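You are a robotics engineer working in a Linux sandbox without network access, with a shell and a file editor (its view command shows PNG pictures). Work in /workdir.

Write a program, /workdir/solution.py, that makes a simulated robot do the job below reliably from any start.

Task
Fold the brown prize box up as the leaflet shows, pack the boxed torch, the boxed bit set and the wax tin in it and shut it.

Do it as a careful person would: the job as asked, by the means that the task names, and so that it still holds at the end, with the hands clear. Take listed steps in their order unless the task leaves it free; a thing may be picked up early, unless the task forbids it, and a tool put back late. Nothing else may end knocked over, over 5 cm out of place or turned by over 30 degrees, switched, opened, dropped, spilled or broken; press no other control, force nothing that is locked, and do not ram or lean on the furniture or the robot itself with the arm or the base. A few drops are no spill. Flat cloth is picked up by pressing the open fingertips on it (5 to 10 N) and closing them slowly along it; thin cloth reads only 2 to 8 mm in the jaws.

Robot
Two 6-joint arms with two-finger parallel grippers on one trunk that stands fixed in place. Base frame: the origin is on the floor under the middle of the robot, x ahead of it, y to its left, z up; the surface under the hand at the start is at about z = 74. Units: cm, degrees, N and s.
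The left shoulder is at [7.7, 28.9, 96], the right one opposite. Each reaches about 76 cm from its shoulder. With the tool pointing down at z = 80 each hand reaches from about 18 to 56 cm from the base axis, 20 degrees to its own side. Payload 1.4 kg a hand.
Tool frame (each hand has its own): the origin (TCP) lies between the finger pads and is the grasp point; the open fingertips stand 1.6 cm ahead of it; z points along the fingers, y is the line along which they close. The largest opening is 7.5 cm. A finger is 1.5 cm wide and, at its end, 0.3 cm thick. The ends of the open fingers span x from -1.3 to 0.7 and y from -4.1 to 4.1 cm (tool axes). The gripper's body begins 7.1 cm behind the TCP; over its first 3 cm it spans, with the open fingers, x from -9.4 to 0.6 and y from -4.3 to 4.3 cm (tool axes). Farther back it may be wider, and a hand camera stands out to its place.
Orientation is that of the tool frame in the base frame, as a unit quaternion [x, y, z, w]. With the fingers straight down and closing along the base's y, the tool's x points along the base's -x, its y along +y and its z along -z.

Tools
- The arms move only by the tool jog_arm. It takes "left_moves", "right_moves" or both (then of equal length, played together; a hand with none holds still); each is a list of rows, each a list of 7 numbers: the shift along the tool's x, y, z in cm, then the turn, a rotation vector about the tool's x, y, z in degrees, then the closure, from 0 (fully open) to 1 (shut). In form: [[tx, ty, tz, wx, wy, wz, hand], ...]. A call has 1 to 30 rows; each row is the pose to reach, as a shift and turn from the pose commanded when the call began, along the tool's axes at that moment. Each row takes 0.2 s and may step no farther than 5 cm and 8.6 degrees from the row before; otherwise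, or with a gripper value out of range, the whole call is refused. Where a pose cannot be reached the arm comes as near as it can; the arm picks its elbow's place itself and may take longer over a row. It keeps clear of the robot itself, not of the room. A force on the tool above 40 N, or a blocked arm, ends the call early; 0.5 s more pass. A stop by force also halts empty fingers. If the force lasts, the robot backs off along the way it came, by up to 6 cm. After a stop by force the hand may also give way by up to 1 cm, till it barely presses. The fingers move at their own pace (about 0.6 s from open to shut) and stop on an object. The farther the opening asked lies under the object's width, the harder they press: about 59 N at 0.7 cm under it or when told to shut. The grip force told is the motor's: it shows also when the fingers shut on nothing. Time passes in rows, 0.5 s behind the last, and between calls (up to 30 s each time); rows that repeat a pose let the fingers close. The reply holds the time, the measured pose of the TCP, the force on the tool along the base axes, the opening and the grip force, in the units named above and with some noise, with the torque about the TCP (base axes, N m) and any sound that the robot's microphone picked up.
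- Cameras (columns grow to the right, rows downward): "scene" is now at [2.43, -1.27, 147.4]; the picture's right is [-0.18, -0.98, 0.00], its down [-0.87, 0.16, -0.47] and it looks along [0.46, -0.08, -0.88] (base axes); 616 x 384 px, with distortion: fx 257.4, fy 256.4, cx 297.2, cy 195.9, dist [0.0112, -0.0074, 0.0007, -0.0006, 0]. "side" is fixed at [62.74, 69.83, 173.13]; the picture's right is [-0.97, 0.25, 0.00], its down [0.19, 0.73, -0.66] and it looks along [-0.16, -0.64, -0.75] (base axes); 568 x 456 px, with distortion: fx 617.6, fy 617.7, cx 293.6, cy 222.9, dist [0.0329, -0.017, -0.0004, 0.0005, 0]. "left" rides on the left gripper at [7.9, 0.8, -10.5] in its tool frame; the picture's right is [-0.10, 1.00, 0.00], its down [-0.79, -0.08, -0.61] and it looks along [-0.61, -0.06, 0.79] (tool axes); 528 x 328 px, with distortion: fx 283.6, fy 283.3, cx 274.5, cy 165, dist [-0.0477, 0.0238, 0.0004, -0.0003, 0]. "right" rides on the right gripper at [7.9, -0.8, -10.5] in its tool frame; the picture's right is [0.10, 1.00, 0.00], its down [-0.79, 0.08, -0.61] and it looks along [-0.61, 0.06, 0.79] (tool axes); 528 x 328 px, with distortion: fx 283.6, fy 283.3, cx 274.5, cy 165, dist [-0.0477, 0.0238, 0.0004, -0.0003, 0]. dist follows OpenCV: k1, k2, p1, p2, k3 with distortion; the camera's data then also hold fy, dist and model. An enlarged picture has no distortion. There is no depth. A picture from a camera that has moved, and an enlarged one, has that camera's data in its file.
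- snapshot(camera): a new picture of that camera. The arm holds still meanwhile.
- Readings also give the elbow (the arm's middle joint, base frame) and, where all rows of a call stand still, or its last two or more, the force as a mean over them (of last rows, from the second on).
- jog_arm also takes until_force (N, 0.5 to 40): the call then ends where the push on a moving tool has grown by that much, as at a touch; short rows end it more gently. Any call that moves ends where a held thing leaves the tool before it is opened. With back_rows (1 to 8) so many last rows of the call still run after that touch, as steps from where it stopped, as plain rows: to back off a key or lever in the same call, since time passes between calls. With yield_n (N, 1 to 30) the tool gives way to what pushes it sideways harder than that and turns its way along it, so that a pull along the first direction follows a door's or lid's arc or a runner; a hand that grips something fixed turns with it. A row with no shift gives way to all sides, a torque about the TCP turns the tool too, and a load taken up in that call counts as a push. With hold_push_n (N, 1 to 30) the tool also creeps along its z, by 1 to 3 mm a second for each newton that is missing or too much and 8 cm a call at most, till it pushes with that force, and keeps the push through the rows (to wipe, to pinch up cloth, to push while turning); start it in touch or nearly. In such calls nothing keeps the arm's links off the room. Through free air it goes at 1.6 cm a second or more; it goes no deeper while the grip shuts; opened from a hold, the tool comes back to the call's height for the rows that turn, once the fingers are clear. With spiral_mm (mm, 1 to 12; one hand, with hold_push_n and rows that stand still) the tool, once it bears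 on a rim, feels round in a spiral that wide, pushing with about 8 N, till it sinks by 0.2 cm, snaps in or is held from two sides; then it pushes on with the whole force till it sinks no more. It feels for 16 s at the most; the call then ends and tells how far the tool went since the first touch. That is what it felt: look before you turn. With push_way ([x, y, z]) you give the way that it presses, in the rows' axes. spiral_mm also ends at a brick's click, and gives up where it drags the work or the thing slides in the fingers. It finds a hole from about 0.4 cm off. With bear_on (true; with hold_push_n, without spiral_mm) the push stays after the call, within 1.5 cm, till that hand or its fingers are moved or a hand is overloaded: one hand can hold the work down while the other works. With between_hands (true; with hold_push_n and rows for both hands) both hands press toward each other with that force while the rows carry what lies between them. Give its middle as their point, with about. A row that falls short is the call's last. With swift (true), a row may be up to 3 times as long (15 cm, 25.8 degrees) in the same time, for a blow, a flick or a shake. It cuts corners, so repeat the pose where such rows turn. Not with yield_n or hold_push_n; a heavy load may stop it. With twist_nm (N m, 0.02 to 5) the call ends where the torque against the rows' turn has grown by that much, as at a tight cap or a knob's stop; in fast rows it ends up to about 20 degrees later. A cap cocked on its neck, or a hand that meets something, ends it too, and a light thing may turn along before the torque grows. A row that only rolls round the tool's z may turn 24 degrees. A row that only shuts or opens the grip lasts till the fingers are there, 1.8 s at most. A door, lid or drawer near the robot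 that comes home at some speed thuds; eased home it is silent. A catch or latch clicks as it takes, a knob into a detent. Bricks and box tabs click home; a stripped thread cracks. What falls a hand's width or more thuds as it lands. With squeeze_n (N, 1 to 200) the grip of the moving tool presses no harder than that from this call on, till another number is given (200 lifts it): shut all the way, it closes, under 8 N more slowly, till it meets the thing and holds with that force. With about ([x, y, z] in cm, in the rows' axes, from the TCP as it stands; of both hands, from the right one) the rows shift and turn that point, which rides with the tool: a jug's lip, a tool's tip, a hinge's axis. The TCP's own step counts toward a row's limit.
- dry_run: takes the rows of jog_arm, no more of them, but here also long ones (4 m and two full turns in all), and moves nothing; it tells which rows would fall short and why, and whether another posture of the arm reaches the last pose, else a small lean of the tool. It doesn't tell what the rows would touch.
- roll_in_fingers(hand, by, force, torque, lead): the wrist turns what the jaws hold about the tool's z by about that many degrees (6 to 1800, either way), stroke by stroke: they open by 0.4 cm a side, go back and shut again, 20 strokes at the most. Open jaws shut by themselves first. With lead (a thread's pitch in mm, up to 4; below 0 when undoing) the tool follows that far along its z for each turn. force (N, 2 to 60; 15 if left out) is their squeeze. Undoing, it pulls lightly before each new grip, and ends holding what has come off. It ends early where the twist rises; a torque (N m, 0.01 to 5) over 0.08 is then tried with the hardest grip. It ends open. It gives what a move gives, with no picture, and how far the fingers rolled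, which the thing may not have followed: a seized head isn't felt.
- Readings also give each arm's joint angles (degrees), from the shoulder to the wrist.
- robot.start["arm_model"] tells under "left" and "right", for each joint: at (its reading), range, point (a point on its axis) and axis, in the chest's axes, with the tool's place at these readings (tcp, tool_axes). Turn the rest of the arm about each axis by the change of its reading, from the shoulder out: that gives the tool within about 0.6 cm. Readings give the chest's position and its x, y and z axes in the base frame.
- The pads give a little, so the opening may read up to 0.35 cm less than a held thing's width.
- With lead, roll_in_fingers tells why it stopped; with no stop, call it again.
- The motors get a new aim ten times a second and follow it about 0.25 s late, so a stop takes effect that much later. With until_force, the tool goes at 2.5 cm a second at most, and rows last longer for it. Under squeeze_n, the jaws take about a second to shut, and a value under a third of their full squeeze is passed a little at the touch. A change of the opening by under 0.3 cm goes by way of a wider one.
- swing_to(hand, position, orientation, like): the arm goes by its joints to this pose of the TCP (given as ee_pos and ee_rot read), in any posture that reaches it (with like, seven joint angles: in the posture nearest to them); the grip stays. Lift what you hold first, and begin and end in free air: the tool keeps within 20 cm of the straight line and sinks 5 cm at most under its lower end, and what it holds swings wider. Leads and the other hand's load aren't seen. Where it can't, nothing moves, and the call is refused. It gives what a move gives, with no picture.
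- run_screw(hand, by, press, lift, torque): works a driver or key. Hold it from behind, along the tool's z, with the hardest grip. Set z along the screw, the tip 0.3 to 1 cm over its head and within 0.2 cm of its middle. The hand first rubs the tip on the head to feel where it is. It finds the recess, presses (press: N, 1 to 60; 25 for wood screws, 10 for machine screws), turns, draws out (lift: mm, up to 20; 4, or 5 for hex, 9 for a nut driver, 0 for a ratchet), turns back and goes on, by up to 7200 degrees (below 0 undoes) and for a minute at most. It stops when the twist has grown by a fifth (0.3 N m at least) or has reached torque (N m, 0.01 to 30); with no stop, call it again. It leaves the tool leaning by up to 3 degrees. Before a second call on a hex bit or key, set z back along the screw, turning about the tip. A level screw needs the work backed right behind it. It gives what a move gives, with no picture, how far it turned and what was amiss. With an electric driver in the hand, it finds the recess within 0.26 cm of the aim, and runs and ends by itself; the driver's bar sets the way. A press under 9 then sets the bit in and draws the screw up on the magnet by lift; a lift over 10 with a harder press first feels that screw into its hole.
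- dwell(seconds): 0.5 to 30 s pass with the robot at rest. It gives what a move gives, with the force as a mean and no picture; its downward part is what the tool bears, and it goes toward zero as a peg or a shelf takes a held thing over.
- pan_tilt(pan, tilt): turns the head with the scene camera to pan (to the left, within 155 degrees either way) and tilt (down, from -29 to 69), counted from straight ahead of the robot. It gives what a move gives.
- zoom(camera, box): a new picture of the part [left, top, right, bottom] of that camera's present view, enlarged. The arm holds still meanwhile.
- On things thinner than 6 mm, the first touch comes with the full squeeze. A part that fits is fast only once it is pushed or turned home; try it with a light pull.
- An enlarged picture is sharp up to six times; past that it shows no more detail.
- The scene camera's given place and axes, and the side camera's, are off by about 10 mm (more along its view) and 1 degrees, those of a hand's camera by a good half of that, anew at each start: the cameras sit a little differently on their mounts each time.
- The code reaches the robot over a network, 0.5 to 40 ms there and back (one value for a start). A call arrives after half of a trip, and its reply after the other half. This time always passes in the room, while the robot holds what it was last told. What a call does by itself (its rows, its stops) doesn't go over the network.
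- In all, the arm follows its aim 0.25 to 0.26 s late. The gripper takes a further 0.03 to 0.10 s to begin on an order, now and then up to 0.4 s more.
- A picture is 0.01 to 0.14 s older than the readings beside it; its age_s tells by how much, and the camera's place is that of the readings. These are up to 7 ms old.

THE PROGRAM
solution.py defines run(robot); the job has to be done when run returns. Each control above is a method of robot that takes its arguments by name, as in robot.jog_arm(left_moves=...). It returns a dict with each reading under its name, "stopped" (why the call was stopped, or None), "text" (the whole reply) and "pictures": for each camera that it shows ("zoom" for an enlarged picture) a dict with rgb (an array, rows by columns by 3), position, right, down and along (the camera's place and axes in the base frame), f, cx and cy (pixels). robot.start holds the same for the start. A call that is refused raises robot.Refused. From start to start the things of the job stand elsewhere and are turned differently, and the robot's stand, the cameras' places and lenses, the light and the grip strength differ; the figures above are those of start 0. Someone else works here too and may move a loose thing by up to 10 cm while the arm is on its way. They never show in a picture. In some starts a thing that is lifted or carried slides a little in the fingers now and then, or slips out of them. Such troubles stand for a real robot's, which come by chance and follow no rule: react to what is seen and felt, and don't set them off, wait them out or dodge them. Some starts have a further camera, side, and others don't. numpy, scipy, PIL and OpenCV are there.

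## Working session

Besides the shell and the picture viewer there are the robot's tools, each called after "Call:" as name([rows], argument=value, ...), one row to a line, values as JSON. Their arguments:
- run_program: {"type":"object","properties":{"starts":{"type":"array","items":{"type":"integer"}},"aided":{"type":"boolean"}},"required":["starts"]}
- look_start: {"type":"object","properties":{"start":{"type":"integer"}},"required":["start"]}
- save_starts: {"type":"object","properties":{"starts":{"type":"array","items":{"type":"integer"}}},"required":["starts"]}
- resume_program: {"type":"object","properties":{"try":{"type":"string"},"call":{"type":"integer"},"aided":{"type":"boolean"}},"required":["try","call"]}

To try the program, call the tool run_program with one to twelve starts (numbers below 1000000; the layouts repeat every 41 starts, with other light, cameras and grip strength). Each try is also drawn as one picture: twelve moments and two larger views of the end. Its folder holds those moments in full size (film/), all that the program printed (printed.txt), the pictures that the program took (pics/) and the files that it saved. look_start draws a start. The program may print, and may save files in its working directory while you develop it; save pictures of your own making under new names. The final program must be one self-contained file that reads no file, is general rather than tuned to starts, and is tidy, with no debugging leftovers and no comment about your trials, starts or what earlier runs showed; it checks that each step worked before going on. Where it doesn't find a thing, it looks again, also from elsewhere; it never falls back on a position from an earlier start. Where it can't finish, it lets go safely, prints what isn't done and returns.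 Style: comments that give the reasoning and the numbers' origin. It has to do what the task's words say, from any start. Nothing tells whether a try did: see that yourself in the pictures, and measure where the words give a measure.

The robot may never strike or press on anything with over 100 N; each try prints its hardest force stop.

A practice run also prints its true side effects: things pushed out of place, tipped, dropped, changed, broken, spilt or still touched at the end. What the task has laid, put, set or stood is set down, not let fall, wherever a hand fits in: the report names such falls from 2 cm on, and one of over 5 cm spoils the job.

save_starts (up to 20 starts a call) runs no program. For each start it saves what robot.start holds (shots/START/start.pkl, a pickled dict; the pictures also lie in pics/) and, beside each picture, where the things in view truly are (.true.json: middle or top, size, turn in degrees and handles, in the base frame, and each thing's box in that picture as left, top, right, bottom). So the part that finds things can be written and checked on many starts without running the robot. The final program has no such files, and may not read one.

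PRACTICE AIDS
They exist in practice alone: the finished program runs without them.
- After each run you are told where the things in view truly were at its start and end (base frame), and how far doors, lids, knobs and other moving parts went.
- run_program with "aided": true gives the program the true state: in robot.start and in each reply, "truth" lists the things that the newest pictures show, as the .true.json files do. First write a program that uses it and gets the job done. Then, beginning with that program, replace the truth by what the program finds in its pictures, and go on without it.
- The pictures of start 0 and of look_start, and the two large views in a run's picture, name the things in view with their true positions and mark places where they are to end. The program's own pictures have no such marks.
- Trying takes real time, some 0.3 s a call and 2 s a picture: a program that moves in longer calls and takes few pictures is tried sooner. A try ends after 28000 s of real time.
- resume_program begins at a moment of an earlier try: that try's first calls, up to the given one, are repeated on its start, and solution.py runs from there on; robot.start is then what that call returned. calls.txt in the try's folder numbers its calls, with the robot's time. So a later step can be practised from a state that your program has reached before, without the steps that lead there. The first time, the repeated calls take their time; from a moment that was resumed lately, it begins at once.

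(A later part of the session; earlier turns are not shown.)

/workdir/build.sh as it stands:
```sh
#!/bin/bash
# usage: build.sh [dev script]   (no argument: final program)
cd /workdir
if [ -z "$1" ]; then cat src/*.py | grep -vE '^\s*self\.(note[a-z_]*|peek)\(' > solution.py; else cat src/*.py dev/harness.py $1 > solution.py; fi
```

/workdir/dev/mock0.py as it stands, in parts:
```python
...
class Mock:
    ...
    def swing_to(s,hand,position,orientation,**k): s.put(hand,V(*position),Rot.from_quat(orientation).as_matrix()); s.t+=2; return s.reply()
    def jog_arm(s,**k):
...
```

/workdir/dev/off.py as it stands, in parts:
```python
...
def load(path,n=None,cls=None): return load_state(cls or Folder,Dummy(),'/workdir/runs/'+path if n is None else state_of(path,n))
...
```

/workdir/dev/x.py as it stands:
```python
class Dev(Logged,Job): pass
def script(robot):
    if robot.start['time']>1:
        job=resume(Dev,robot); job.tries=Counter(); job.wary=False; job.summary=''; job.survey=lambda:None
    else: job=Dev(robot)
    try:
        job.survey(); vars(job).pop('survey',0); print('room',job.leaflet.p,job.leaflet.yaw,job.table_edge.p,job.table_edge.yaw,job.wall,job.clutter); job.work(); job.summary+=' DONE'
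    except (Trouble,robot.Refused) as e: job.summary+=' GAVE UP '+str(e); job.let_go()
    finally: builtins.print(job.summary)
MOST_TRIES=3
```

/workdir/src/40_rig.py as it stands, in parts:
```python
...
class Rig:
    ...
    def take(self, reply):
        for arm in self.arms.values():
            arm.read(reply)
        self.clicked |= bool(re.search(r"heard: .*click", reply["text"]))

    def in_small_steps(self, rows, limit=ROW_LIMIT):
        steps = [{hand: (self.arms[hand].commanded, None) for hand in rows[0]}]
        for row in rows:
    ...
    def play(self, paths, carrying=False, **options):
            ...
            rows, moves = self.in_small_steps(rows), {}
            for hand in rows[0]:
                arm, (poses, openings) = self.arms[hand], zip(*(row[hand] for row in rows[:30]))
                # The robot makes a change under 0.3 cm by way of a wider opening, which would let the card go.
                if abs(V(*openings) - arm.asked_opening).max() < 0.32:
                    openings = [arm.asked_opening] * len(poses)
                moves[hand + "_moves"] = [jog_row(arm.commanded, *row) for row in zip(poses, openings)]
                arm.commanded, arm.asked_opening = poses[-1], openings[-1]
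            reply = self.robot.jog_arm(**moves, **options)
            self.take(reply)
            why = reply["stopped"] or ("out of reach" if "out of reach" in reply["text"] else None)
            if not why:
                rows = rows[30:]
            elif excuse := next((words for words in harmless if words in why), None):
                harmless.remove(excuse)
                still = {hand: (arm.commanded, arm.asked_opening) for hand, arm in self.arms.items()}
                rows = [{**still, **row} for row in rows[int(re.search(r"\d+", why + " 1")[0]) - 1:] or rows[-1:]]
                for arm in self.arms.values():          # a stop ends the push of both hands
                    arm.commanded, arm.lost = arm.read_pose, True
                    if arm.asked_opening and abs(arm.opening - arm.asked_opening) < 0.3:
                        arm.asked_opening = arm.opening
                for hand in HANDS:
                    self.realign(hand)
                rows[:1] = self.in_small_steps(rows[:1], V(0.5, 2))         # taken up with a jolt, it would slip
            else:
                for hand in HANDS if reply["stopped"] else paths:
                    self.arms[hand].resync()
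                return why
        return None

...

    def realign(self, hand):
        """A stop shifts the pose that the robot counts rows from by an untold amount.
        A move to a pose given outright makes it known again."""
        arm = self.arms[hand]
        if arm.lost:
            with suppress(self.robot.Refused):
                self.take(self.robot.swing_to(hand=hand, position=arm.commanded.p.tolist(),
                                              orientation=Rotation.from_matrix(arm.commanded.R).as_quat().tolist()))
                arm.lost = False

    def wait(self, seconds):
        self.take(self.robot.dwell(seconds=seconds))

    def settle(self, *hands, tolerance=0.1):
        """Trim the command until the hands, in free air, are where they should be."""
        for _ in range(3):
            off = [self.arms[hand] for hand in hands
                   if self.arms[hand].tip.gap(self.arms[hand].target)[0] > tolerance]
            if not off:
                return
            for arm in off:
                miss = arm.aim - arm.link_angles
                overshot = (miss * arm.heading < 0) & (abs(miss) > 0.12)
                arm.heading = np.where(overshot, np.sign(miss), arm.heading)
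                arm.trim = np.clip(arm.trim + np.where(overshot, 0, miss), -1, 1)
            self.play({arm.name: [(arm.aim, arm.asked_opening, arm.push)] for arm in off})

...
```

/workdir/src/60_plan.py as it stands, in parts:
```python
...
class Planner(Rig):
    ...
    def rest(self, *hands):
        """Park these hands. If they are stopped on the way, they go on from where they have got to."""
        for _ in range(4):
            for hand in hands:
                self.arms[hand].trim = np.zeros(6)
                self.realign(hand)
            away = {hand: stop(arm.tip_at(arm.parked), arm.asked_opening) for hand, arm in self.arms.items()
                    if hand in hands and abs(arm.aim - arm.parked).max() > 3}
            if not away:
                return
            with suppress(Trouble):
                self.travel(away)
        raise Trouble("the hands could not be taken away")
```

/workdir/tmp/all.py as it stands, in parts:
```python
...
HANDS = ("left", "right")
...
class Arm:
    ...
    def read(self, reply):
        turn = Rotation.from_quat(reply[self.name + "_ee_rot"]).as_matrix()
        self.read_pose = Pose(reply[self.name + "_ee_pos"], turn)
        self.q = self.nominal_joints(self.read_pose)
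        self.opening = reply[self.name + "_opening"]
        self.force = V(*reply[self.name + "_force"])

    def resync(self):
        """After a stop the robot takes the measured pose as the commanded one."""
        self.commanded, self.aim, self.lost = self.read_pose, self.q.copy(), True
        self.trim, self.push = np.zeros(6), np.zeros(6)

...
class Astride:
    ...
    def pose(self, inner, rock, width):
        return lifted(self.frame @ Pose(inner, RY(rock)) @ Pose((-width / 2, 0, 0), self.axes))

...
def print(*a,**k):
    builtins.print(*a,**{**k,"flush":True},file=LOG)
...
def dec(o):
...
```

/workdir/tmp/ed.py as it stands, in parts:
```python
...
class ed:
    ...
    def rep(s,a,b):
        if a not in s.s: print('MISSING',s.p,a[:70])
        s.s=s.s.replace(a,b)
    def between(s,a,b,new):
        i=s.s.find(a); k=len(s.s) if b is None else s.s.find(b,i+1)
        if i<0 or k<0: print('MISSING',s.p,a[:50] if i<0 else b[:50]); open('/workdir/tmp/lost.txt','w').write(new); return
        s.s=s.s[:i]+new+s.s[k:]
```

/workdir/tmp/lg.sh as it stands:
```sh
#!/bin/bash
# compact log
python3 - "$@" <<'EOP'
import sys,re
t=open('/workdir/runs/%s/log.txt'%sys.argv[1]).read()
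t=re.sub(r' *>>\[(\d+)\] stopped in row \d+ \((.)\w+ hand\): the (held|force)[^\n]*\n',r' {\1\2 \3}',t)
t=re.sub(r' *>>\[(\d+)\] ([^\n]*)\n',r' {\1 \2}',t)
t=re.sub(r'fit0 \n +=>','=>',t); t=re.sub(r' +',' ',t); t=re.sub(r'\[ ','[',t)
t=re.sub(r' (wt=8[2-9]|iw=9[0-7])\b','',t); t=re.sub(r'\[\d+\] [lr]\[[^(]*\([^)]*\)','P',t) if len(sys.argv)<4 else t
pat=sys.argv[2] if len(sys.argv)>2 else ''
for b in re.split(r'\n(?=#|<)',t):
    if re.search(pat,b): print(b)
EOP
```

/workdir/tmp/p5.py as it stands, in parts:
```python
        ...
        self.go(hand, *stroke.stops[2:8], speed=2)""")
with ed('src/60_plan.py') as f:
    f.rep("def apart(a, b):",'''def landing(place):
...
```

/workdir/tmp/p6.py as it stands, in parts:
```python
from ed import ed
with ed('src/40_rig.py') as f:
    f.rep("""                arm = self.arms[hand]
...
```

View /workdir/tmp/m.png

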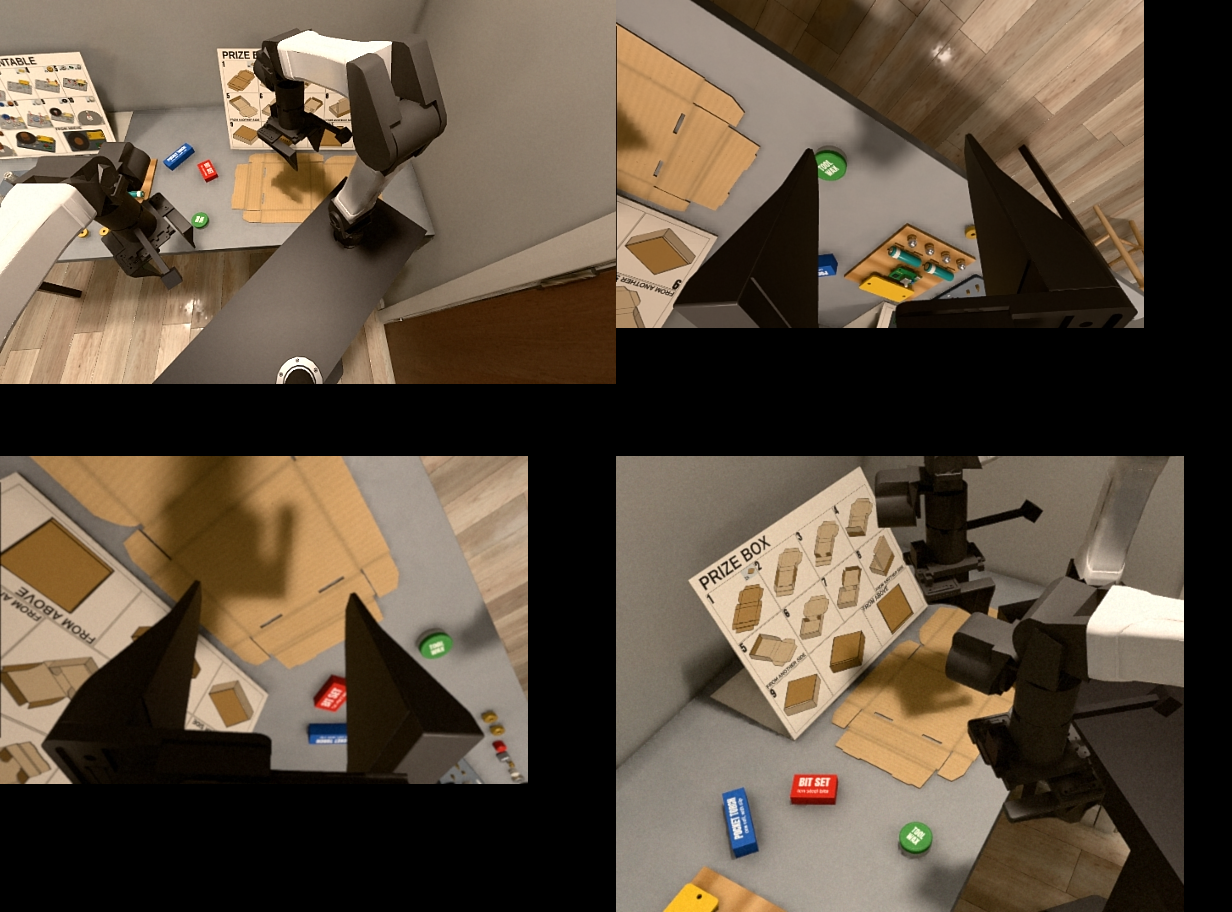

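Call:
run_program(starts=[5,6,8,10], aided=true)

```text
start 5: the program ran to its end; ended at 1134 s after 577 calls; force stops 1, the hardest at 40 N; side effects: none; picture: runs/083_start5/film.png
truly, at the start (base frame, cm): brown prize box middle [44.5, -18.5, 74.1], turned 177.0 degrees; boxed torch middle [57.9, 14.8, 75.3], turned -135.0 degrees; brown prize box inside top [44.5, -18.6, 74.3], turned 177.0 degrees; boxed bit set middle [42.7, 14.7, 75.0], turned 172.0 degrees; wax tin middle [44.6, 4.7, 75.0], turned 171.0 degrees; brown prize box right side middle [33.8, -17.9, 74.1], turned to 0.0 degrees (shut 90.0, open 0.0); brown prize box right front ear middle [34.3, -8.1, 74.1], turned to -0.0 degrees (shut 90.0, open 0.0); brown prize box right back ear middle [33.3, -27.6, 74.1], turned to 0.0 degrees (shut 90.0, open 0.0); brown prize box front wall middle [45.0, -8.7, 74.1], turned to -0.0 degrees (shut 90.0, open 0.0); brown prize box wall top middle [45.1, -6.4, 74.1], turned to 0.0 degrees (shut 90.0, open 0.0); brown prize box inner wall middle [45.2, -4.0, 74.1], turned to 0.0 degrees (shut 90.0, open 0.0); brown prize box back wall middle [44.0, -28.2, 74.1], turned to -0.0 degrees (shut 90.0, open 0.0); steel ball middle [47.3, 27.0, 75.9], turned -90.0 degrees; brown prize box right lid wing middle [33.8, -37.2, 74.1], turned to 0.0 degrees (shut 90.0, open 0.0); brown prize box left side middle [55.2, -19.0, 74.1], turned to 0.0 degrees (shut 90.0, open 0.0); brown prize box left front ear middle [55.6, -9.1, 74.1], turned to -0.0 degrees (shut 90.0, open 0.0)
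truly, at the end (base frame, cm): brown prize box middle [39.7, -8.9, 74.1], turned -172.0 degrees; boxed torch middle [34.9, -10.7, 75.6], turned 100.0 degrees; brown prize box inside top [39.7, -9.1, 74.3], turned -172.0 degrees; boxed bit set middle [40.3, -7.0, 75.3], turned 22.0 degrees; wax tin middle [42.3, -12.6, 75.3], turned 148.0 degrees; thumb nut middle [40.2, 34.5, 74.6], turned -90.0 degrees; thumb nut middle [40.2, 40.5, 74.6], turned -90.0 degrees; brown prize box right back ear middle [34.4, -17.0, 76.2], turned to 90.7 degrees (shut 90.0, open 0.0); steel ball middle [47.3, 35.0, 75.9], turned -90.0 degrees; steel ball middle [47.3, 39.0, 75.9], turned -90.0 degrees; steel ball middle [47.3, 31.0, 75.9], turned -90.0 degrees; steel ball middle [47.3, 27.0, 75.9], turned -90.0 degrees; brown prize box back wall middle [40.8, -16.5, 76.2], turned to 90.6 degrees (shut 90.0, open 0.0); brown prize box right lid wing middle [31.6, -10.3, 76.4], turned to 87.3 degrees (shut 90.0, open 0.0); brown prize box right side middle [31.1, -10.1, 76.2], turned to 89.4 degrees (shut 90.0, open 0.0); teal cell middle [51.5, 37.2, 75.7], turned -90.0 degrees
truly, parts that move: brown prize box right side turns from 90 (shut) to 0 (open) degrees: 0 at the start, 0 to 137.1 on the way, 89.4 at the end; brown prize box right front ear turns from 90 (shut) to 0 (open) degrees: -0 at the start, -3.6 to 144.5 on the way, 89.5 at the end; brown prize box right back ear turns from 90 (shut) to 0 (open) degrees: 0 at the start, -3.8 to 146.6 on the way, 90.7 at the end; brown prize box front wall turns from 90 (shut) to 0 (open) degrees: -0 at the start, -0.2 to 91.5 on the way, 89.3 at the end; brown prize box wall top turns from 90 (shut) to 0 (open) degrees: 0 at the start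, -0.3 to 86.9 on the way, 85 at the end; brown prize box inner wall turns from 90 (shut) to 0 (open) degrees: 0 at the start, -0.8 to 122.1 on the way, 94 at the end; brown prize box back wall turns from 90 (shut) to 0 (open) degrees: -0 at the start, -0.7 to 90.7 on the way, 90.6 at the end; brown prize box right lid wing turns from 90 (shut) to 0 (open) degrees: 0 at the start, 0 to 125.6 on the way, 87.3 at the end
 mo liNS beNS mo beNS mo liFS mo beFS beNFE beFFE!N mo beFFE crIW!N mo crIW roFW mo beNBE beFBE beFBE liNW beNW liFW beFW liLF beLF liL raBW paBT!M paBT paBBS paWT shL DONE
end call 577 t 1133.6 cpu 104

start 6: the program ran to its end; ended at 1037 s after 534 calls; force stops 0; side effects: none; picture: runs/083_start6/film.png
truly, at the start (base frame, cm): brown prize box middle [41.7, -7.8, 74.1], turned 170.0 degrees; boxed torch middle [61.3, 22.3, 75.3], turned -26.0 degrees; brown prize box inside top [41.7, -8.0, 74.3], turned 170.0 degrees; boxed bit set middle [44.5, 15.1, 75.0], turned 113.0 degrees; wax tin middle [32.6, 22.3, 75.0], turned 81.0 degrees; brown prize box right side middle [31.2, -6.0, 74.1], turned to 0.0 degrees (shut 90.0, open 0.0); brown prize box right back ear middle [29.6, -15.5, 74.1], turned to 0.0 degrees (shut 90.0, open 0.0); brown prize box back wall middle [40.1, -17.4, 74.1], turned to -0.0 degrees (shut 90.0, open 0.0); steel ball middle [42.3, 37.0, 75.9], turned -90.0 degrees; brown prize box right front ear middle [32.9, 3.8, 74.1], turned to -0.0 degrees (shut 90.0, open 0.0); brown prize box right lid wing middle [28.9, -25.1, 74.1], turned to 0.0 degrees (shut 90.0, open 0.0); steel ball middle [42.3, 41.0, 75.9], turned -90.0 degrees; brown prize box lid middle [38.5, -26.4, 74.1], turned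 to -0.0 degrees (shut 90.0, open 0.0); brown prize box front wall middle [43.4, 1.8, 74.1], turned to -0.0 degrees (shut 90.0, open 0.0); teal cell middle [46.5, 38.8, 75.7], turned -90.0 degrees; brown prize box wall top middle [43.8, 4.2, 74.1], turned to -0.0 degrees (shut 90.0, open 0.0)
truly, at the end (base frame, cm): brown prize box middle [34.4, -5.5, 74.1], turned -165.0 degrees; boxed torch middle [29.8, -8.6, 75.6], turned -75.0 degrees; brown prize box inside top [34.4, -5.6, 74.3], turned -165.0 degrees; boxed bit set middle [36.9, -7.7, 75.3], turned -135.0 degrees; wax tin middle [34.1, -2.3, 75.3], turned 143.0 degrees; thumb nut middle [35.2, 44.5, 74.6], turned -90.0 degrees; steel ball middle [42.3, 37.0, 75.9], turned -90.0 degrees; steel ball middle [42.3, 41.0, 75.9], turned -90.0 degrees; steel ball middle [42.3, 45.0, 75.9], turned -90.0 degrees; thumb nut middle [35.2, 50.5, 74.6], turned -90.0 degrees; steel ball middle [42.3, 49.0, 75.9], turned -90.0 degrees; teal cell middle [46.5, 38.8, 75.7], turned -90.0 degrees; brown prize box right back ear middle [30.1, -14.1, 76.2], turned to 91.2 degrees (shut 90.0, open 0.0); teal cell middle [46.5, 47.2, 75.7], turned -90.0 degrees; brown prize box back wall middle [36.4, -12.9, 76.2], turned to 90.6 degrees (shut 90.0, open 0.0); control board middle [51.4, 43.0, 76.8], turned -90.0 degrees
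truly, parts that move: brown prize box right side turns from 90 (shut) to 0 (open) degrees: 0 at the start, 0 to 136.5 on the way, 88.9 at the end; brown prize box right back ear turns from 90 (shut) to 0 (open) degrees: 0 at the start, -2.9 to 146.8 on the way, 91.2 at the end; brown prize box back wall turns from 90 (shut) to 0 (open) degrees: -0 at the start, -0.6 to 90.7 on the way, 90.6 at the end; brown prize box right front ear turns from 90 (shut) to 0 (open) degrees: -0 at the start, -2.7 to 143.5 on the way, 89.5 at the end; brown prize box right lid wing turns from 90 (shut) to 0 (open) degrees: 0 at the start, 0 to 124.5 on the way, 87.3 at the end; brown prize box lid turns from 90 (shut) to 0 (open) degrees: -0 at the start, -1.1 to 92 on the way, 92 at the end; brown prize box front wall turns from 90 (shut) to 0 (open) degrees: -0 at the start, -0 to 91.3 on the way, 89.3 at the end; brown prize box wall top turns from 90 (shut) to 0 (open) degrees: -0 at the start, -0.2 to 85.5 on the way, 83.4 at the end
 mo liNS beNS liFS beFS beNFE beFFE beFFE crIW roFW!T mo roFW mo beNBE beFBE beFBE liNW beNW liFW beFW liLF beLF liL raBW paBT paBBS paWT shL DONE
end call 534 t 1037.0 cpu 88

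start 8: the program ran to its end; ended at 1031 s after 517 calls; force stops 1, the hardest at 40 N; side effects: none; picture: runs/083_start8/film.png
truly, at the start (base frame, cm): brown prize box middle [40.2, -3.1, 74.1], turned -168.0 degrees; boxed torch middle [54.1, 18.7, 75.3], turned -163.0 degrees; brown prize box inside top [40.2, -3.3, 74.3], turned -168.0 degrees; boxed bit set middle [40.6, 27.6, 75.0], turned 106.0 degrees; wax tin middle [55.7, 27.3, 75.0], turned 100.0 degrees; brown prize box inner wall middle [37.1, 11.0, 74.1], turned to 0.0 degrees (shut 90.0, open 0.0); brown prize box wall top middle [37.6, 8.8, 74.1], turned to 0.0 degrees (shut 90.0, open 0.0); steel ball middle [42.3, 37.0, 75.9], turned -90.0 degrees; brown prize box front wall middle [38.1, 6.4, 74.1], turned to -0.0 degrees (shut 90.0, open 0.0); brown prize box right side middle [29.7, -5.4, 74.1], turned to 0.0 degrees (shut 90.0, open 0.0); brown prize box right front ear middle [27.6, 4.3, 74.1], turned to -0.0 degrees (shut 90.0, open 0.0); brown prize box right back ear middle [31.8, -14.8, 74.1], turned to 0.0 degrees (shut 90.0, open 0.0); steel ball middle [42.3, 41.0, 75.9], turned -90.0 degrees; brown prize box left front ear middle [48.5, 8.8, 74.1], turned to -0.0 degrees (shut 90.0, open 0.0); teal cell middle [46.5, 38.8, 75.7], turned -90.0 degrees; thumb nut middle [35.2, 44.5, 74.6], turned -90.0 degrees
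truly, at the end (base frame, cm): brown prize box middle [34.4, -5.0, 74.1], turned -164.0 degrees; boxed torch middle [33.2, -8.4, 75.6], turned -180.0 degrees; brown prize box inside top [34.4, -5.2, 74.3], turned -164.0 degrees; boxed bit set middle [36.8, -2.7, 75.3], turned -164.0 degrees; wax tin middle [29.4, -3.2, 75.3], turned -26.0 degrees; thumb nut middle [35.2, 44.5, 74.6], turned -90.0 degrees; steel ball middle [42.3, 37.0, 75.9], turned -90.0 degrees; steel ball middle [42.3, 41.0, 75.9], turned -90.0 degrees; steel ball middle [42.3, 45.0, 75.9], turned -90.0 degrees; thumb nut middle [35.2, 50.5, 74.6], turned -90.0 degrees; steel ball middle [42.3, 49.0, 75.9], turned -90.0 degrees; teal cell middle [46.5, 38.8, 75.7], turned -90.0 degrees; brown prize box right back ear middle [30.3, -13.7, 76.2], turned to 91.8 degrees (shut 90.0, open 0.0); teal cell middle [46.5, 47.2, 75.7], turned -90.0 degrees; brown prize box back wall middle [36.5, -12.3, 76.2], turned to 90.6 degrees (shut 90.0, open 0.0); control board middle [51.4, 43.0, 76.8], turned -90.0 degrees
truly, parts that move: brown prize box inner wall turns from 90 (shut) to 0 (open) degrees: 0 at the start, -0.7 to 121.9 on the way, 93 at the end; brown prize box wall top turns from 90 (shut) to 0 (open) degrees: 0 at the start, -0.3 to 88.2 on the way, 86 at the end; brown prize box front wall turns from 90 (shut) to 0 (open) degrees: -0 at the start, -0.1 to 91.7 on the way, 89.3 at the end; brown prize box right side turns from 90 (shut) to 0 (open) degrees: 0 at the start, 0 to 136.8 on the way, 88.8 at the end; brown prize box right front ear turns from 90 (shut) to 0 (open) degrees: -0 at the start, -3.2 to 144 on the way, 89.5 at the end; brown prize box right back ear turns from 90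 (shut) to 0 (open) degrees: 0 at the start, -3.4 to 146.7 on the way, 91.8 at the end; brown prize box left front ear turns from 90 (shut) to 0 (open) degrees: -0 at the start, -3.9 to 146.2 on the way, 89.5 at the end; brown prize box right lid wing turns from 90 (shut) to 0 (open) degrees: 0 at the start, 0 to 125.9 on the way, 86.1 at the end
 mo liNS beNS liFS beFS beNFE beFFE beFFE crIW roFW mo beNBE beFBE beFBE liNW beNW liFW beFW liLF beLF liL raBW paBT paBBS paWT shL DONE
end call 517 t 1031.4 cpu 85

start 10: the program ran to its end; ended at 897 s after 442 calls; force stops 2, the hardest at 40 N; side effects: none; picture: runs/083_start10/film.png
truly, at the start (base frame, cm): brown prize box middle [43.9, -12.5, 74.1], turned -163.0 degrees; boxed torch middle [42.1, 11.4, 75.3], turned 2.0 degrees; brown prize box inside top [44.0, -12.6, 74.3], turned -163.0 degrees; boxed bit set middle [53.3, 21.5, 75.0], turned 78.0 degrees; wax tin middle [54.4, 10.0, 75.0], turned -104.0 degrees; brown prize box right side middle [33.7, -15.7, 74.1], turned to 0.0 degrees (shut 90.0, open 0.0); brown prize box right front ear middle [30.8, -6.2, 74.1], turned to -0.0 degrees (shut 90.0, open 0.0); brown prize box front wall middle [41.0, -3.2, 74.1], turned to -0.0 degrees (shut 90.0, open 0.0); brown prize box wall top middle [40.3, -0.9, 74.1], turned to 0.0 degrees (shut 90.0, open 0.0); brown prize box right back ear middle [36.6, -24.9, 74.1], turned to 0.0 degrees (shut 90.0, open 0.0); steel ball middle [42.3, 32.0, 75.9], turned -90.0 degrees; brown prize box inner wall middle [39.6, 1.4, 74.1], turned to 0.0 degrees (shut 90.0, open 0.0); brown prize box back wall middle [46.8, -21.7, 74.1], turned to -0.0 degrees (shut 90.0, open 0.0); steel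 ball middle [42.3, 36.0, 75.9], turned -90.0 degrees; teal cell middle [46.5, 33.8, 75.7], turned -90.0 degrees; thumb nut middle [35.2, 39.5, 74.6], turned -90.0 degrees
truly, at the end (base frame, cm): brown prize box middle [35.4, -8.6, 74.2], turned -167.0 degrees; boxed torch middle [35.1, 12.2, 75.3], turned 3.0 degrees; brown prize box inside top [35.5, -8.8, 74.3], turned -167.0 degrees; boxed bit set middle [53.3, 21.5, 75.0], turned 78.0 degrees; wax tin middle [54.4, 10.0, 75.0], turned -104.0 degrees; brown prize box right lid wing middle [31.4, -29.3, 75.6], turned to 71.2 degrees (shut 90.0, open 0.0); thumb nut middle [35.2, 39.5, 74.6], turned -90.0 degrees; thumb nut middle [35.2, 45.5, 74.6], turned -90.0 degrees; steel ball middle [42.3, 36.0, 75.9], turned -90.0 degrees; steel ball middle [42.3, 40.0, 75.9], turned -90.0 degrees; steel ball middle [42.3, 32.0, 75.9], turned -90.0 degrees; brown prize box right back ear middle [31.0, -17.4, 76.2], turned to 86.2 degrees (shut 90.0, open 0.0); brown prize box lid flap middle [41.8, -35.6, 74.2], turned to 0.4 degrees (shut 90.0, open 0.0); brown prize box lid middle [39.8, -27.1, 74.1], turned to 0.2 degrees (shut 90.0, open 0.0); steel ball middle [42.3, 44.0, 75.9], turned -90.0 degrees; teal cell middle [46.5, 33.8, 75.7], turned -90.0 degrees
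truly, parts that move: brown prize box right side turns from 90 (shut) to 0 (open) degrees: 0 at the start, 0 to 137.6 on the way, 89.2 at the end; brown prize box right front ear turns from 90 (shut) to 0 (open) degrees: -0 at the start, -4.4 to 145 on the way, 89.5 at the end; brown prize box front wall turns from 90 (shut) to 0 (open) degrees: -0 at the start, -0.1 to 91.3 on the way, 89.3 at the end; brown prize box wall top turns from 90 (shut) to 0 (open) degrees: 0 at the start, -0.3 to 82.9 on the way, 82.5 at the end; brown prize box right back ear turns from 90 (shut) to 0 (open) degrees: 0 at the start, -4.6 to 149.5 on the way, 86.2 at the end; brown prize box inner wall turns from 90 (shut) to 0 (open) degrees: 0 at the start, -1.3 to 122.6 on the way, 96.6 at the end; brown prize box back wall turns from 90 (shut) to 0 (open) degrees: -0 at the start, -0.7 to 0.3 on the way, -0.2 at the end; brown prize box right lid wing turns from 90 (shut) to 0 (open) degrees: 0 at the start, 0 to 124.8 on the way, 71.2 at the end
 mo liNS mo beNS mo beNS liFS beFS beNFE beFFE beFFE crIW roFW mo beNBE beFBE beFBE liNW beNW liFW liFW beFW beFW beFW GAVE UP could not bend the far wing
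end call 442 t 896.4 cpu 74
```

```bash
cd /workdir; bash tmp/lg.sh 083_start10 'far wing|near side|move' full | cut -c1-420; echo; bash tmp/lg.sh 083_start5 'torch|force' full | cut -c1-330; echo; bash tmp/lg.sh 083_start6 'roll' full | cut -c1-520; for s in 5 6 8; do bash tmp/lg.sh 083_start$s | tail -2 | head -1; done
```

```text
<0.80 r[-9 0]z[-1 0]> #65 move to (42.5,-10.0,-4.0) <1.00 l[-4 3]z[0 0] r[0 -19]z[0 0]> => [74 124s] (42.7,-9.8,9.6) T (42.8,-9.7,9.6) 
#74 lift near side <0.80 r[-9 0]z[-1 0]> | sq:0/6.4 9:19/6.2 | sq:5/6.4 14:33/5.9 | sq:14/6.3 14:42/5.8 => [100 173s] (42.6,-9.8,9.6) ns=18 T (42.7,-9.8,9.4) 
<0.32 r[-10 0]z[-2 -5]> #101 move to (42.5,-10.0,-4.0) <1.00 l[-5 3]z[0 0] r[0 -19]z[0 0]> => [110 190s] (42.6,-9.5,5.4) T (42.7,-9.4,5.0) 
#110 bend near side <0.25 r[-10 -2]z[-3 -3]> {115r held}0.48:60e-0.2,-0.2 0.2:126e1.1,0.2 => [124 218s] (43.2,-9.5,4.4) ns=73 T (43.2,-9.4,4.2) 
<0.74 l[-11 0]z[-3 5] r[0 -18]z[0 0]> #125 move to (38.0,-10.0,-4.0) <0.94 l[-4 3]z[0 0] r[0 -19]z[0 0]> => [134 235s] (38.7,-9.8,0.9) T (38.8,-9.7,0.7) 
#134 bend near side <0.70 r[-11 0]z[-3 0] l[5 14]z[0 0]> held:138,e0.3,0.2 => [145 262s] (38.7,-9.8,0.9) ns=82 T (38.8,-9.7,0.8) ns=80 
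<0.52 r[-9 -11]z[0 0] l[5 7]z[6 5]> #283 move to (36.5,-7.0,16.0) <1.00 l[-9 0]z[0 0]> => [290 572s] (36.6,-7.1,15.9) T (36.6,-7.0,15.8) 
#359 lift far wing <0.75 r[8 -19]z[1 0]> | sq:0/6.8 9:0/4.3 | sq:1/6.4 9:0/4.6 | sq:0/6.4 9:0/4.3 | sq:0/6.7 9:0/4.3 => [387 779s] (36.9,-7.4,14.4) T (36.9,-7.4,14.3) nbe=86 
#387 lift far wing <0.73 r[8 -19]z[1 0]> | sq:1/6.7 9:26/6.4 | sq:10/6.5 14:44/5.6 {404 stopped (right hand): the force on the tool passed its limit at 40 N (the readings are from after the stop); the commanded pose is now the measured on}=> [409 816s] (36.6,-7.4,14.2) fW=12 T (36.6,-7.4,14.1) nbe=86 fW=18 
#409 bend far wing <0.71 r[9 -19]z[3 0]> 0.0:18e-6.3,5.7 0.0:18e-4.9,3.5 => [420 843s] (36.6,-7.4,14.1) fW=14 T (36.6,-7.4,14.1) nbe=86 fW=18 
#420 bend far wing <0.73 r[9 -19]z[3 0]> 0.0:18e-6.4,5.7 0.0:18e-5.2,3.5 => [431 869s] (36.5,-7.4,14.0) T (36.6,-7.4,14.1) nbe=86 fW=18 
#431 bend far wing <0.49 r[9 -21]z[3 0]> 0.0:18e-6.5,6.0 0.0:18e-5.0,3.5 => [442 896s] (36.5,-7.4,14.1) fW=18 T (36.6,-7.4,14.1) nbe=86 


#373 bend near wing <0.70 r[-9 -19]z[-3 0]> {378r force}0.21:73e-0.0,0.1 0.21:126e0.4,0.0 => [387 789s] (41.3,-9.0,14.0) nW=75 T (41.2,-9.0,13.8) nbe=84 nW=72 fbe=88 
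#479 pack boxed torch <0.70 l[22 21]z[-5 -2]> TROUBLE Moved the boxed torch has been moved
[484] l[22.3 20.5 6.7]e[0.2 -0.1 0. ]o5.4 (40.1,-9.7,9.8) bw=44 l=4 lf=81 nbe=85 nW=72 fbe=88
=> [489 992s] (41.4,-8.2,8.6) T (41.4,-8.2,8.9) bw=44 l=4 lf=81 nbe=85 nW=72 fbe=88 [22. 20.6] [6.3 23.5] [6.7 13.3]
#489 pack boxed torch <0.70 l[22 21]z[-5 -2]> grip 3.19 [-0.7 0.6] [496] l[-4.9 -1.5 6.7]e[0. 0.2 -0.3]o3.2 (39.9,-9.6,8.5) bw=44 l=4 lf=81 nbe=85 nW=72 fbe=88
=> [501 1014s] (41.4,-8.4,8.8) T (41.5,-8.4,8.9) bw=43 l=4 lf=81 nbe=85 nW=72 fbe=88 [-4.8 -1.3] [6.5 23.7] [6.7 13.5]

#204 roll front wall <0.80 l[-4 7]z[-6 0] r[7 7]z[0 0]> <0.85 l[-4 13]z[0 6] r[-5 -4]z[-1 -6]> :91,3,59,91e-0.1,0.1 0:90,4,79,89,76e-0.3,-0.2 1:91,6,89,91,76/3.8 8:91,14,102,92,79/3.8 3:90,12,114,90,82/4.2 0:90,19,119,89,83/3.2 0:90,18,123,90,84e0.5,-1.8 TROUBLE Trouble the inner wall did not go down
[227] l[-3.6 6.8 0.3]e[0.4 -0.5 -1.8]o3.0 (40.4,-8.2,-6.0) fw=90 wt=18 iw=123 ns=84 nfe=90 nbe=-1 fs=84 ffe=90
=> [234 464s] (42.1,-8.9,-6.8) fw=51 wt=24 iw=50 ns=77 fs=79 T (42.1,-8.9,-6.8) wt=6 iw=68 nbe=-1 
#245 roll front wall <0.43 l[-4 7]z[-3 0] r[7 7]z[4 -7]> <0.67 l[-4 11]z[0 6] r[-4 -4]z[-1 -3]> :85,7,78,88e-0.1,-0.2 0:85,10,93,91,78e-0.3,-0.9 0:91,10,96,98,80/3.8 0:90,14,110,89,81/3.6 0:89,20,113,89,82/3.1 0:89,26,114,89,83e0.6,-0.5 0:89,33,116,89,84e0.6,-0.3 {266l held} {269 heard: click, click}0.8:90,82,98e0.1,-0.2 => [278 541s] (38.6,-9.9,-5.1) fw=90 wt=90 ns=90 nfe=90 fs=90 ffe=90 T (38.7,-9.9,-4.9) nbe=-1 
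=> [577 1134s] (41.2,-7.6,8.0) bw=92 l=87 lf=85 nW=100 fbe=90 fW=88 T (41.1,-7.6,8.0) l=92 lf=88 nbe=91 nW=87 fW=86 
=> [534 1037s] (36.2,-6.3,13.9) bw=93 l=87 nW=96 fW=89 T (36.2,-6.2,14.3) bw=91 l=92 lf=88 nbe=91 nW=87 fbe=93 fW=86 
=> [517 1031s] (35.3,-6.1,16.1) bw=93 l=85 lf=90 nbe=88 nW=94 fW=90 T (35.3,-5.9,16.4) bw=91 l=92 lf=88 nbe=92 nW=86 fbe=92 fW=87 
```

```bash
cd /workdir && sed -n 403,405p runs/083_start10/calls.txt; cat > tmp/p.py <<'E'
from ed import ed
with ed('src/40_rig.py') as f:
    f.rep('''            reply = self.robot.jog_arm(**moves, **options)
            self.take(reply)
            why = reply["stopped"] or ("out of reach" if "out of reach" in reply["text"] else None)
''','''            try:
                reply = self.take(self.robot.jog_arm(**moves, **options))
                why = reply["stopped"] or ("out of reach" if "out of reach" in reply["text"] else None)
            except self.robot.Refused as refusal:
                why = str(refusal)
''')
    f.rep('''                for hand in HANDS if reply["stopped"] else paths:
                    self.arms[hand].resync()
                return why
''','''                self.start_afresh()
                return why
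''')
    f.rep('''reply["text"]))

    def in_small_steps''','''reply["text"]))
        return reply

    def in_small_steps''')
    f.between("    def realign(self, hand):","    def settle(",'''    def realign(self, hand):
        """A stop shifts the pose that the robot counts rows from by an untold amount.
        A move to a pose given outright makes it known again."""
        arm = self.arms[hand]
        if arm.lost:
            with suppress(self.robot.Refused):
                reply = self.robot.swing_to(hand=hand, position=arm.commanded.p.tolist(),
                                            orientation=Rotation.from_matrix(arm.commanded.R).as_quat().tolist())
                arm.lost = False
                if self.take(reply)["stopped"]:
                    arm.resync()

    def start_afresh(self):
        """After a stop, go on from where the hands now are."""
        for hand, arm in self.arms.items():
            arm.resync()
            self.realign(hand)

    def wait(self, seconds):
        if self.take(self.robot.dwell(seconds=seconds))["stopped"]:
            self.start_afresh()

''')
with ed('src/60_plan.py') as f:
    f.rep('''            for hand in hands:
                self.arms[hand].trim = np.zeros(6)
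                self.realign(hand)
''','''            for arm in map(self.arms.get, hands):
                arm.trim = np.zeros(6)
                arm.lost |= abs(arm.q - arm.aim).max() > 2.5        # more than friction accounts for
                self.realign(arm.name)
''')
E
PYTHONPATH=tmp python tmp/p.py; cat > tmp/a1.py <<'E'
exec(open('/workdir/dev/off.py').read())
S=pickle.load(open('/workdir/runs/083_start10/states.pkl','rb')); last=None
for n in sorted(S):
    it=dec(S[n]['state']['items'])
    if it and it[0].pose and (last is None or abs(it[0].pose.p-last).max()>1): last=it[0].pose.p; print(n,last,S[n]['truth'].get('boxed torch',{}).get('centre'))
E
python tmp/a1.py; cat src/25_card.py | sed -n '/^class Item/,$p'; grep -n "def zone_gap" -B2 -A8 src/*.py
```

```text
403 808.3 s jog_arm
404 809.0 s dwell
405 810.9 s jog_arm
8 [43.05 12.56 75.3 ] [42.1, 11.4, 75.3]
145 [36.11 13.27 75.3 ] [35.1, 12.2, 75.3]
class Item:
    """A thing to pack: its length, width and height, its hue in degrees, how far down from
    its top that colour goes, and the pose of its middle."""

    def __init__(self, name, size, hue, painted, pose=None):
        self.name, self.size, self.hue, self.painted, self.pose = name, V(*size), hue, painted, pose
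        self.round, self.packed = size[0] == size[1], False
        ring = np.arange(0, 360, 22.5) if self.round else V(45, 135, 225, 315)
        self.rim = np.c_[cos(ring), sin(ring), 0 * ring] * self.size / (2 if self.round else np.sqrt(2))
        self.rim = np.linspace(self.rim, np.roll(self.rim, 1, 0), 16 // len(ring), False).reshape(-1, 3)
        self.radius = np.linalg.norm(self.rim[0])

    def at(self, pose):
        return Item(self.name, self.size, self.hue, self.painted, pose)

    def distance(self, points):
        local = abs(self.pose.inv() @ points)
        if self.round:
            local = np.c_[np.hypot(local[:, 0], local[:, 1]), 0 * local[:, 1], local[:, 2]]
        return np.linalg.norm(np.maximum(local - self.size / 2, 0), axis=1)


ITEMS = [Item("boxed torch", (9.8, 3.2, 2.6), 220, 2.6), Item("boxed bit set", (6.6, 4.2, 2.0), 352, 2.0),
         Item("wax tin", (4.7, 4.7, 2.0), 122, 0.8)]
src/25_card.py-97-
src/25_card.py-98-
src/25_card.py:99:def zone_gap(points):
src/25_card.py-100-    return np.minimum(points[..., :2] - ZONE[0], ZONE[1] - points[..., :2]).min(-1)
src/25_card.py-101-
src/25_card.py-102-
src/25_card.py-103-class Item:
src/25_card.py-104-    """A thing to pack: its length, width and height, its hue in degrees, how far down from
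src/25_card.py-105-    its top that colour goes, and the pose of its middle."""
src/25_card.py-106-
src/25_card.py-107-    def __init__(self, name, size, hue, painted, pose=None):
```

```bash
cd /workdir && bash build.sh dev/x.py && OMP_NUM_THREADS=1 python dev/mock1.py 12
```

```text
12 e28 (42,-16,-4)l9 beFFE!the_hands_ha (38,-18,0)l9 crIW!the_hands_ha (40,-16,-8)l10 (36,-8,12)r10 T788 cpu64
```

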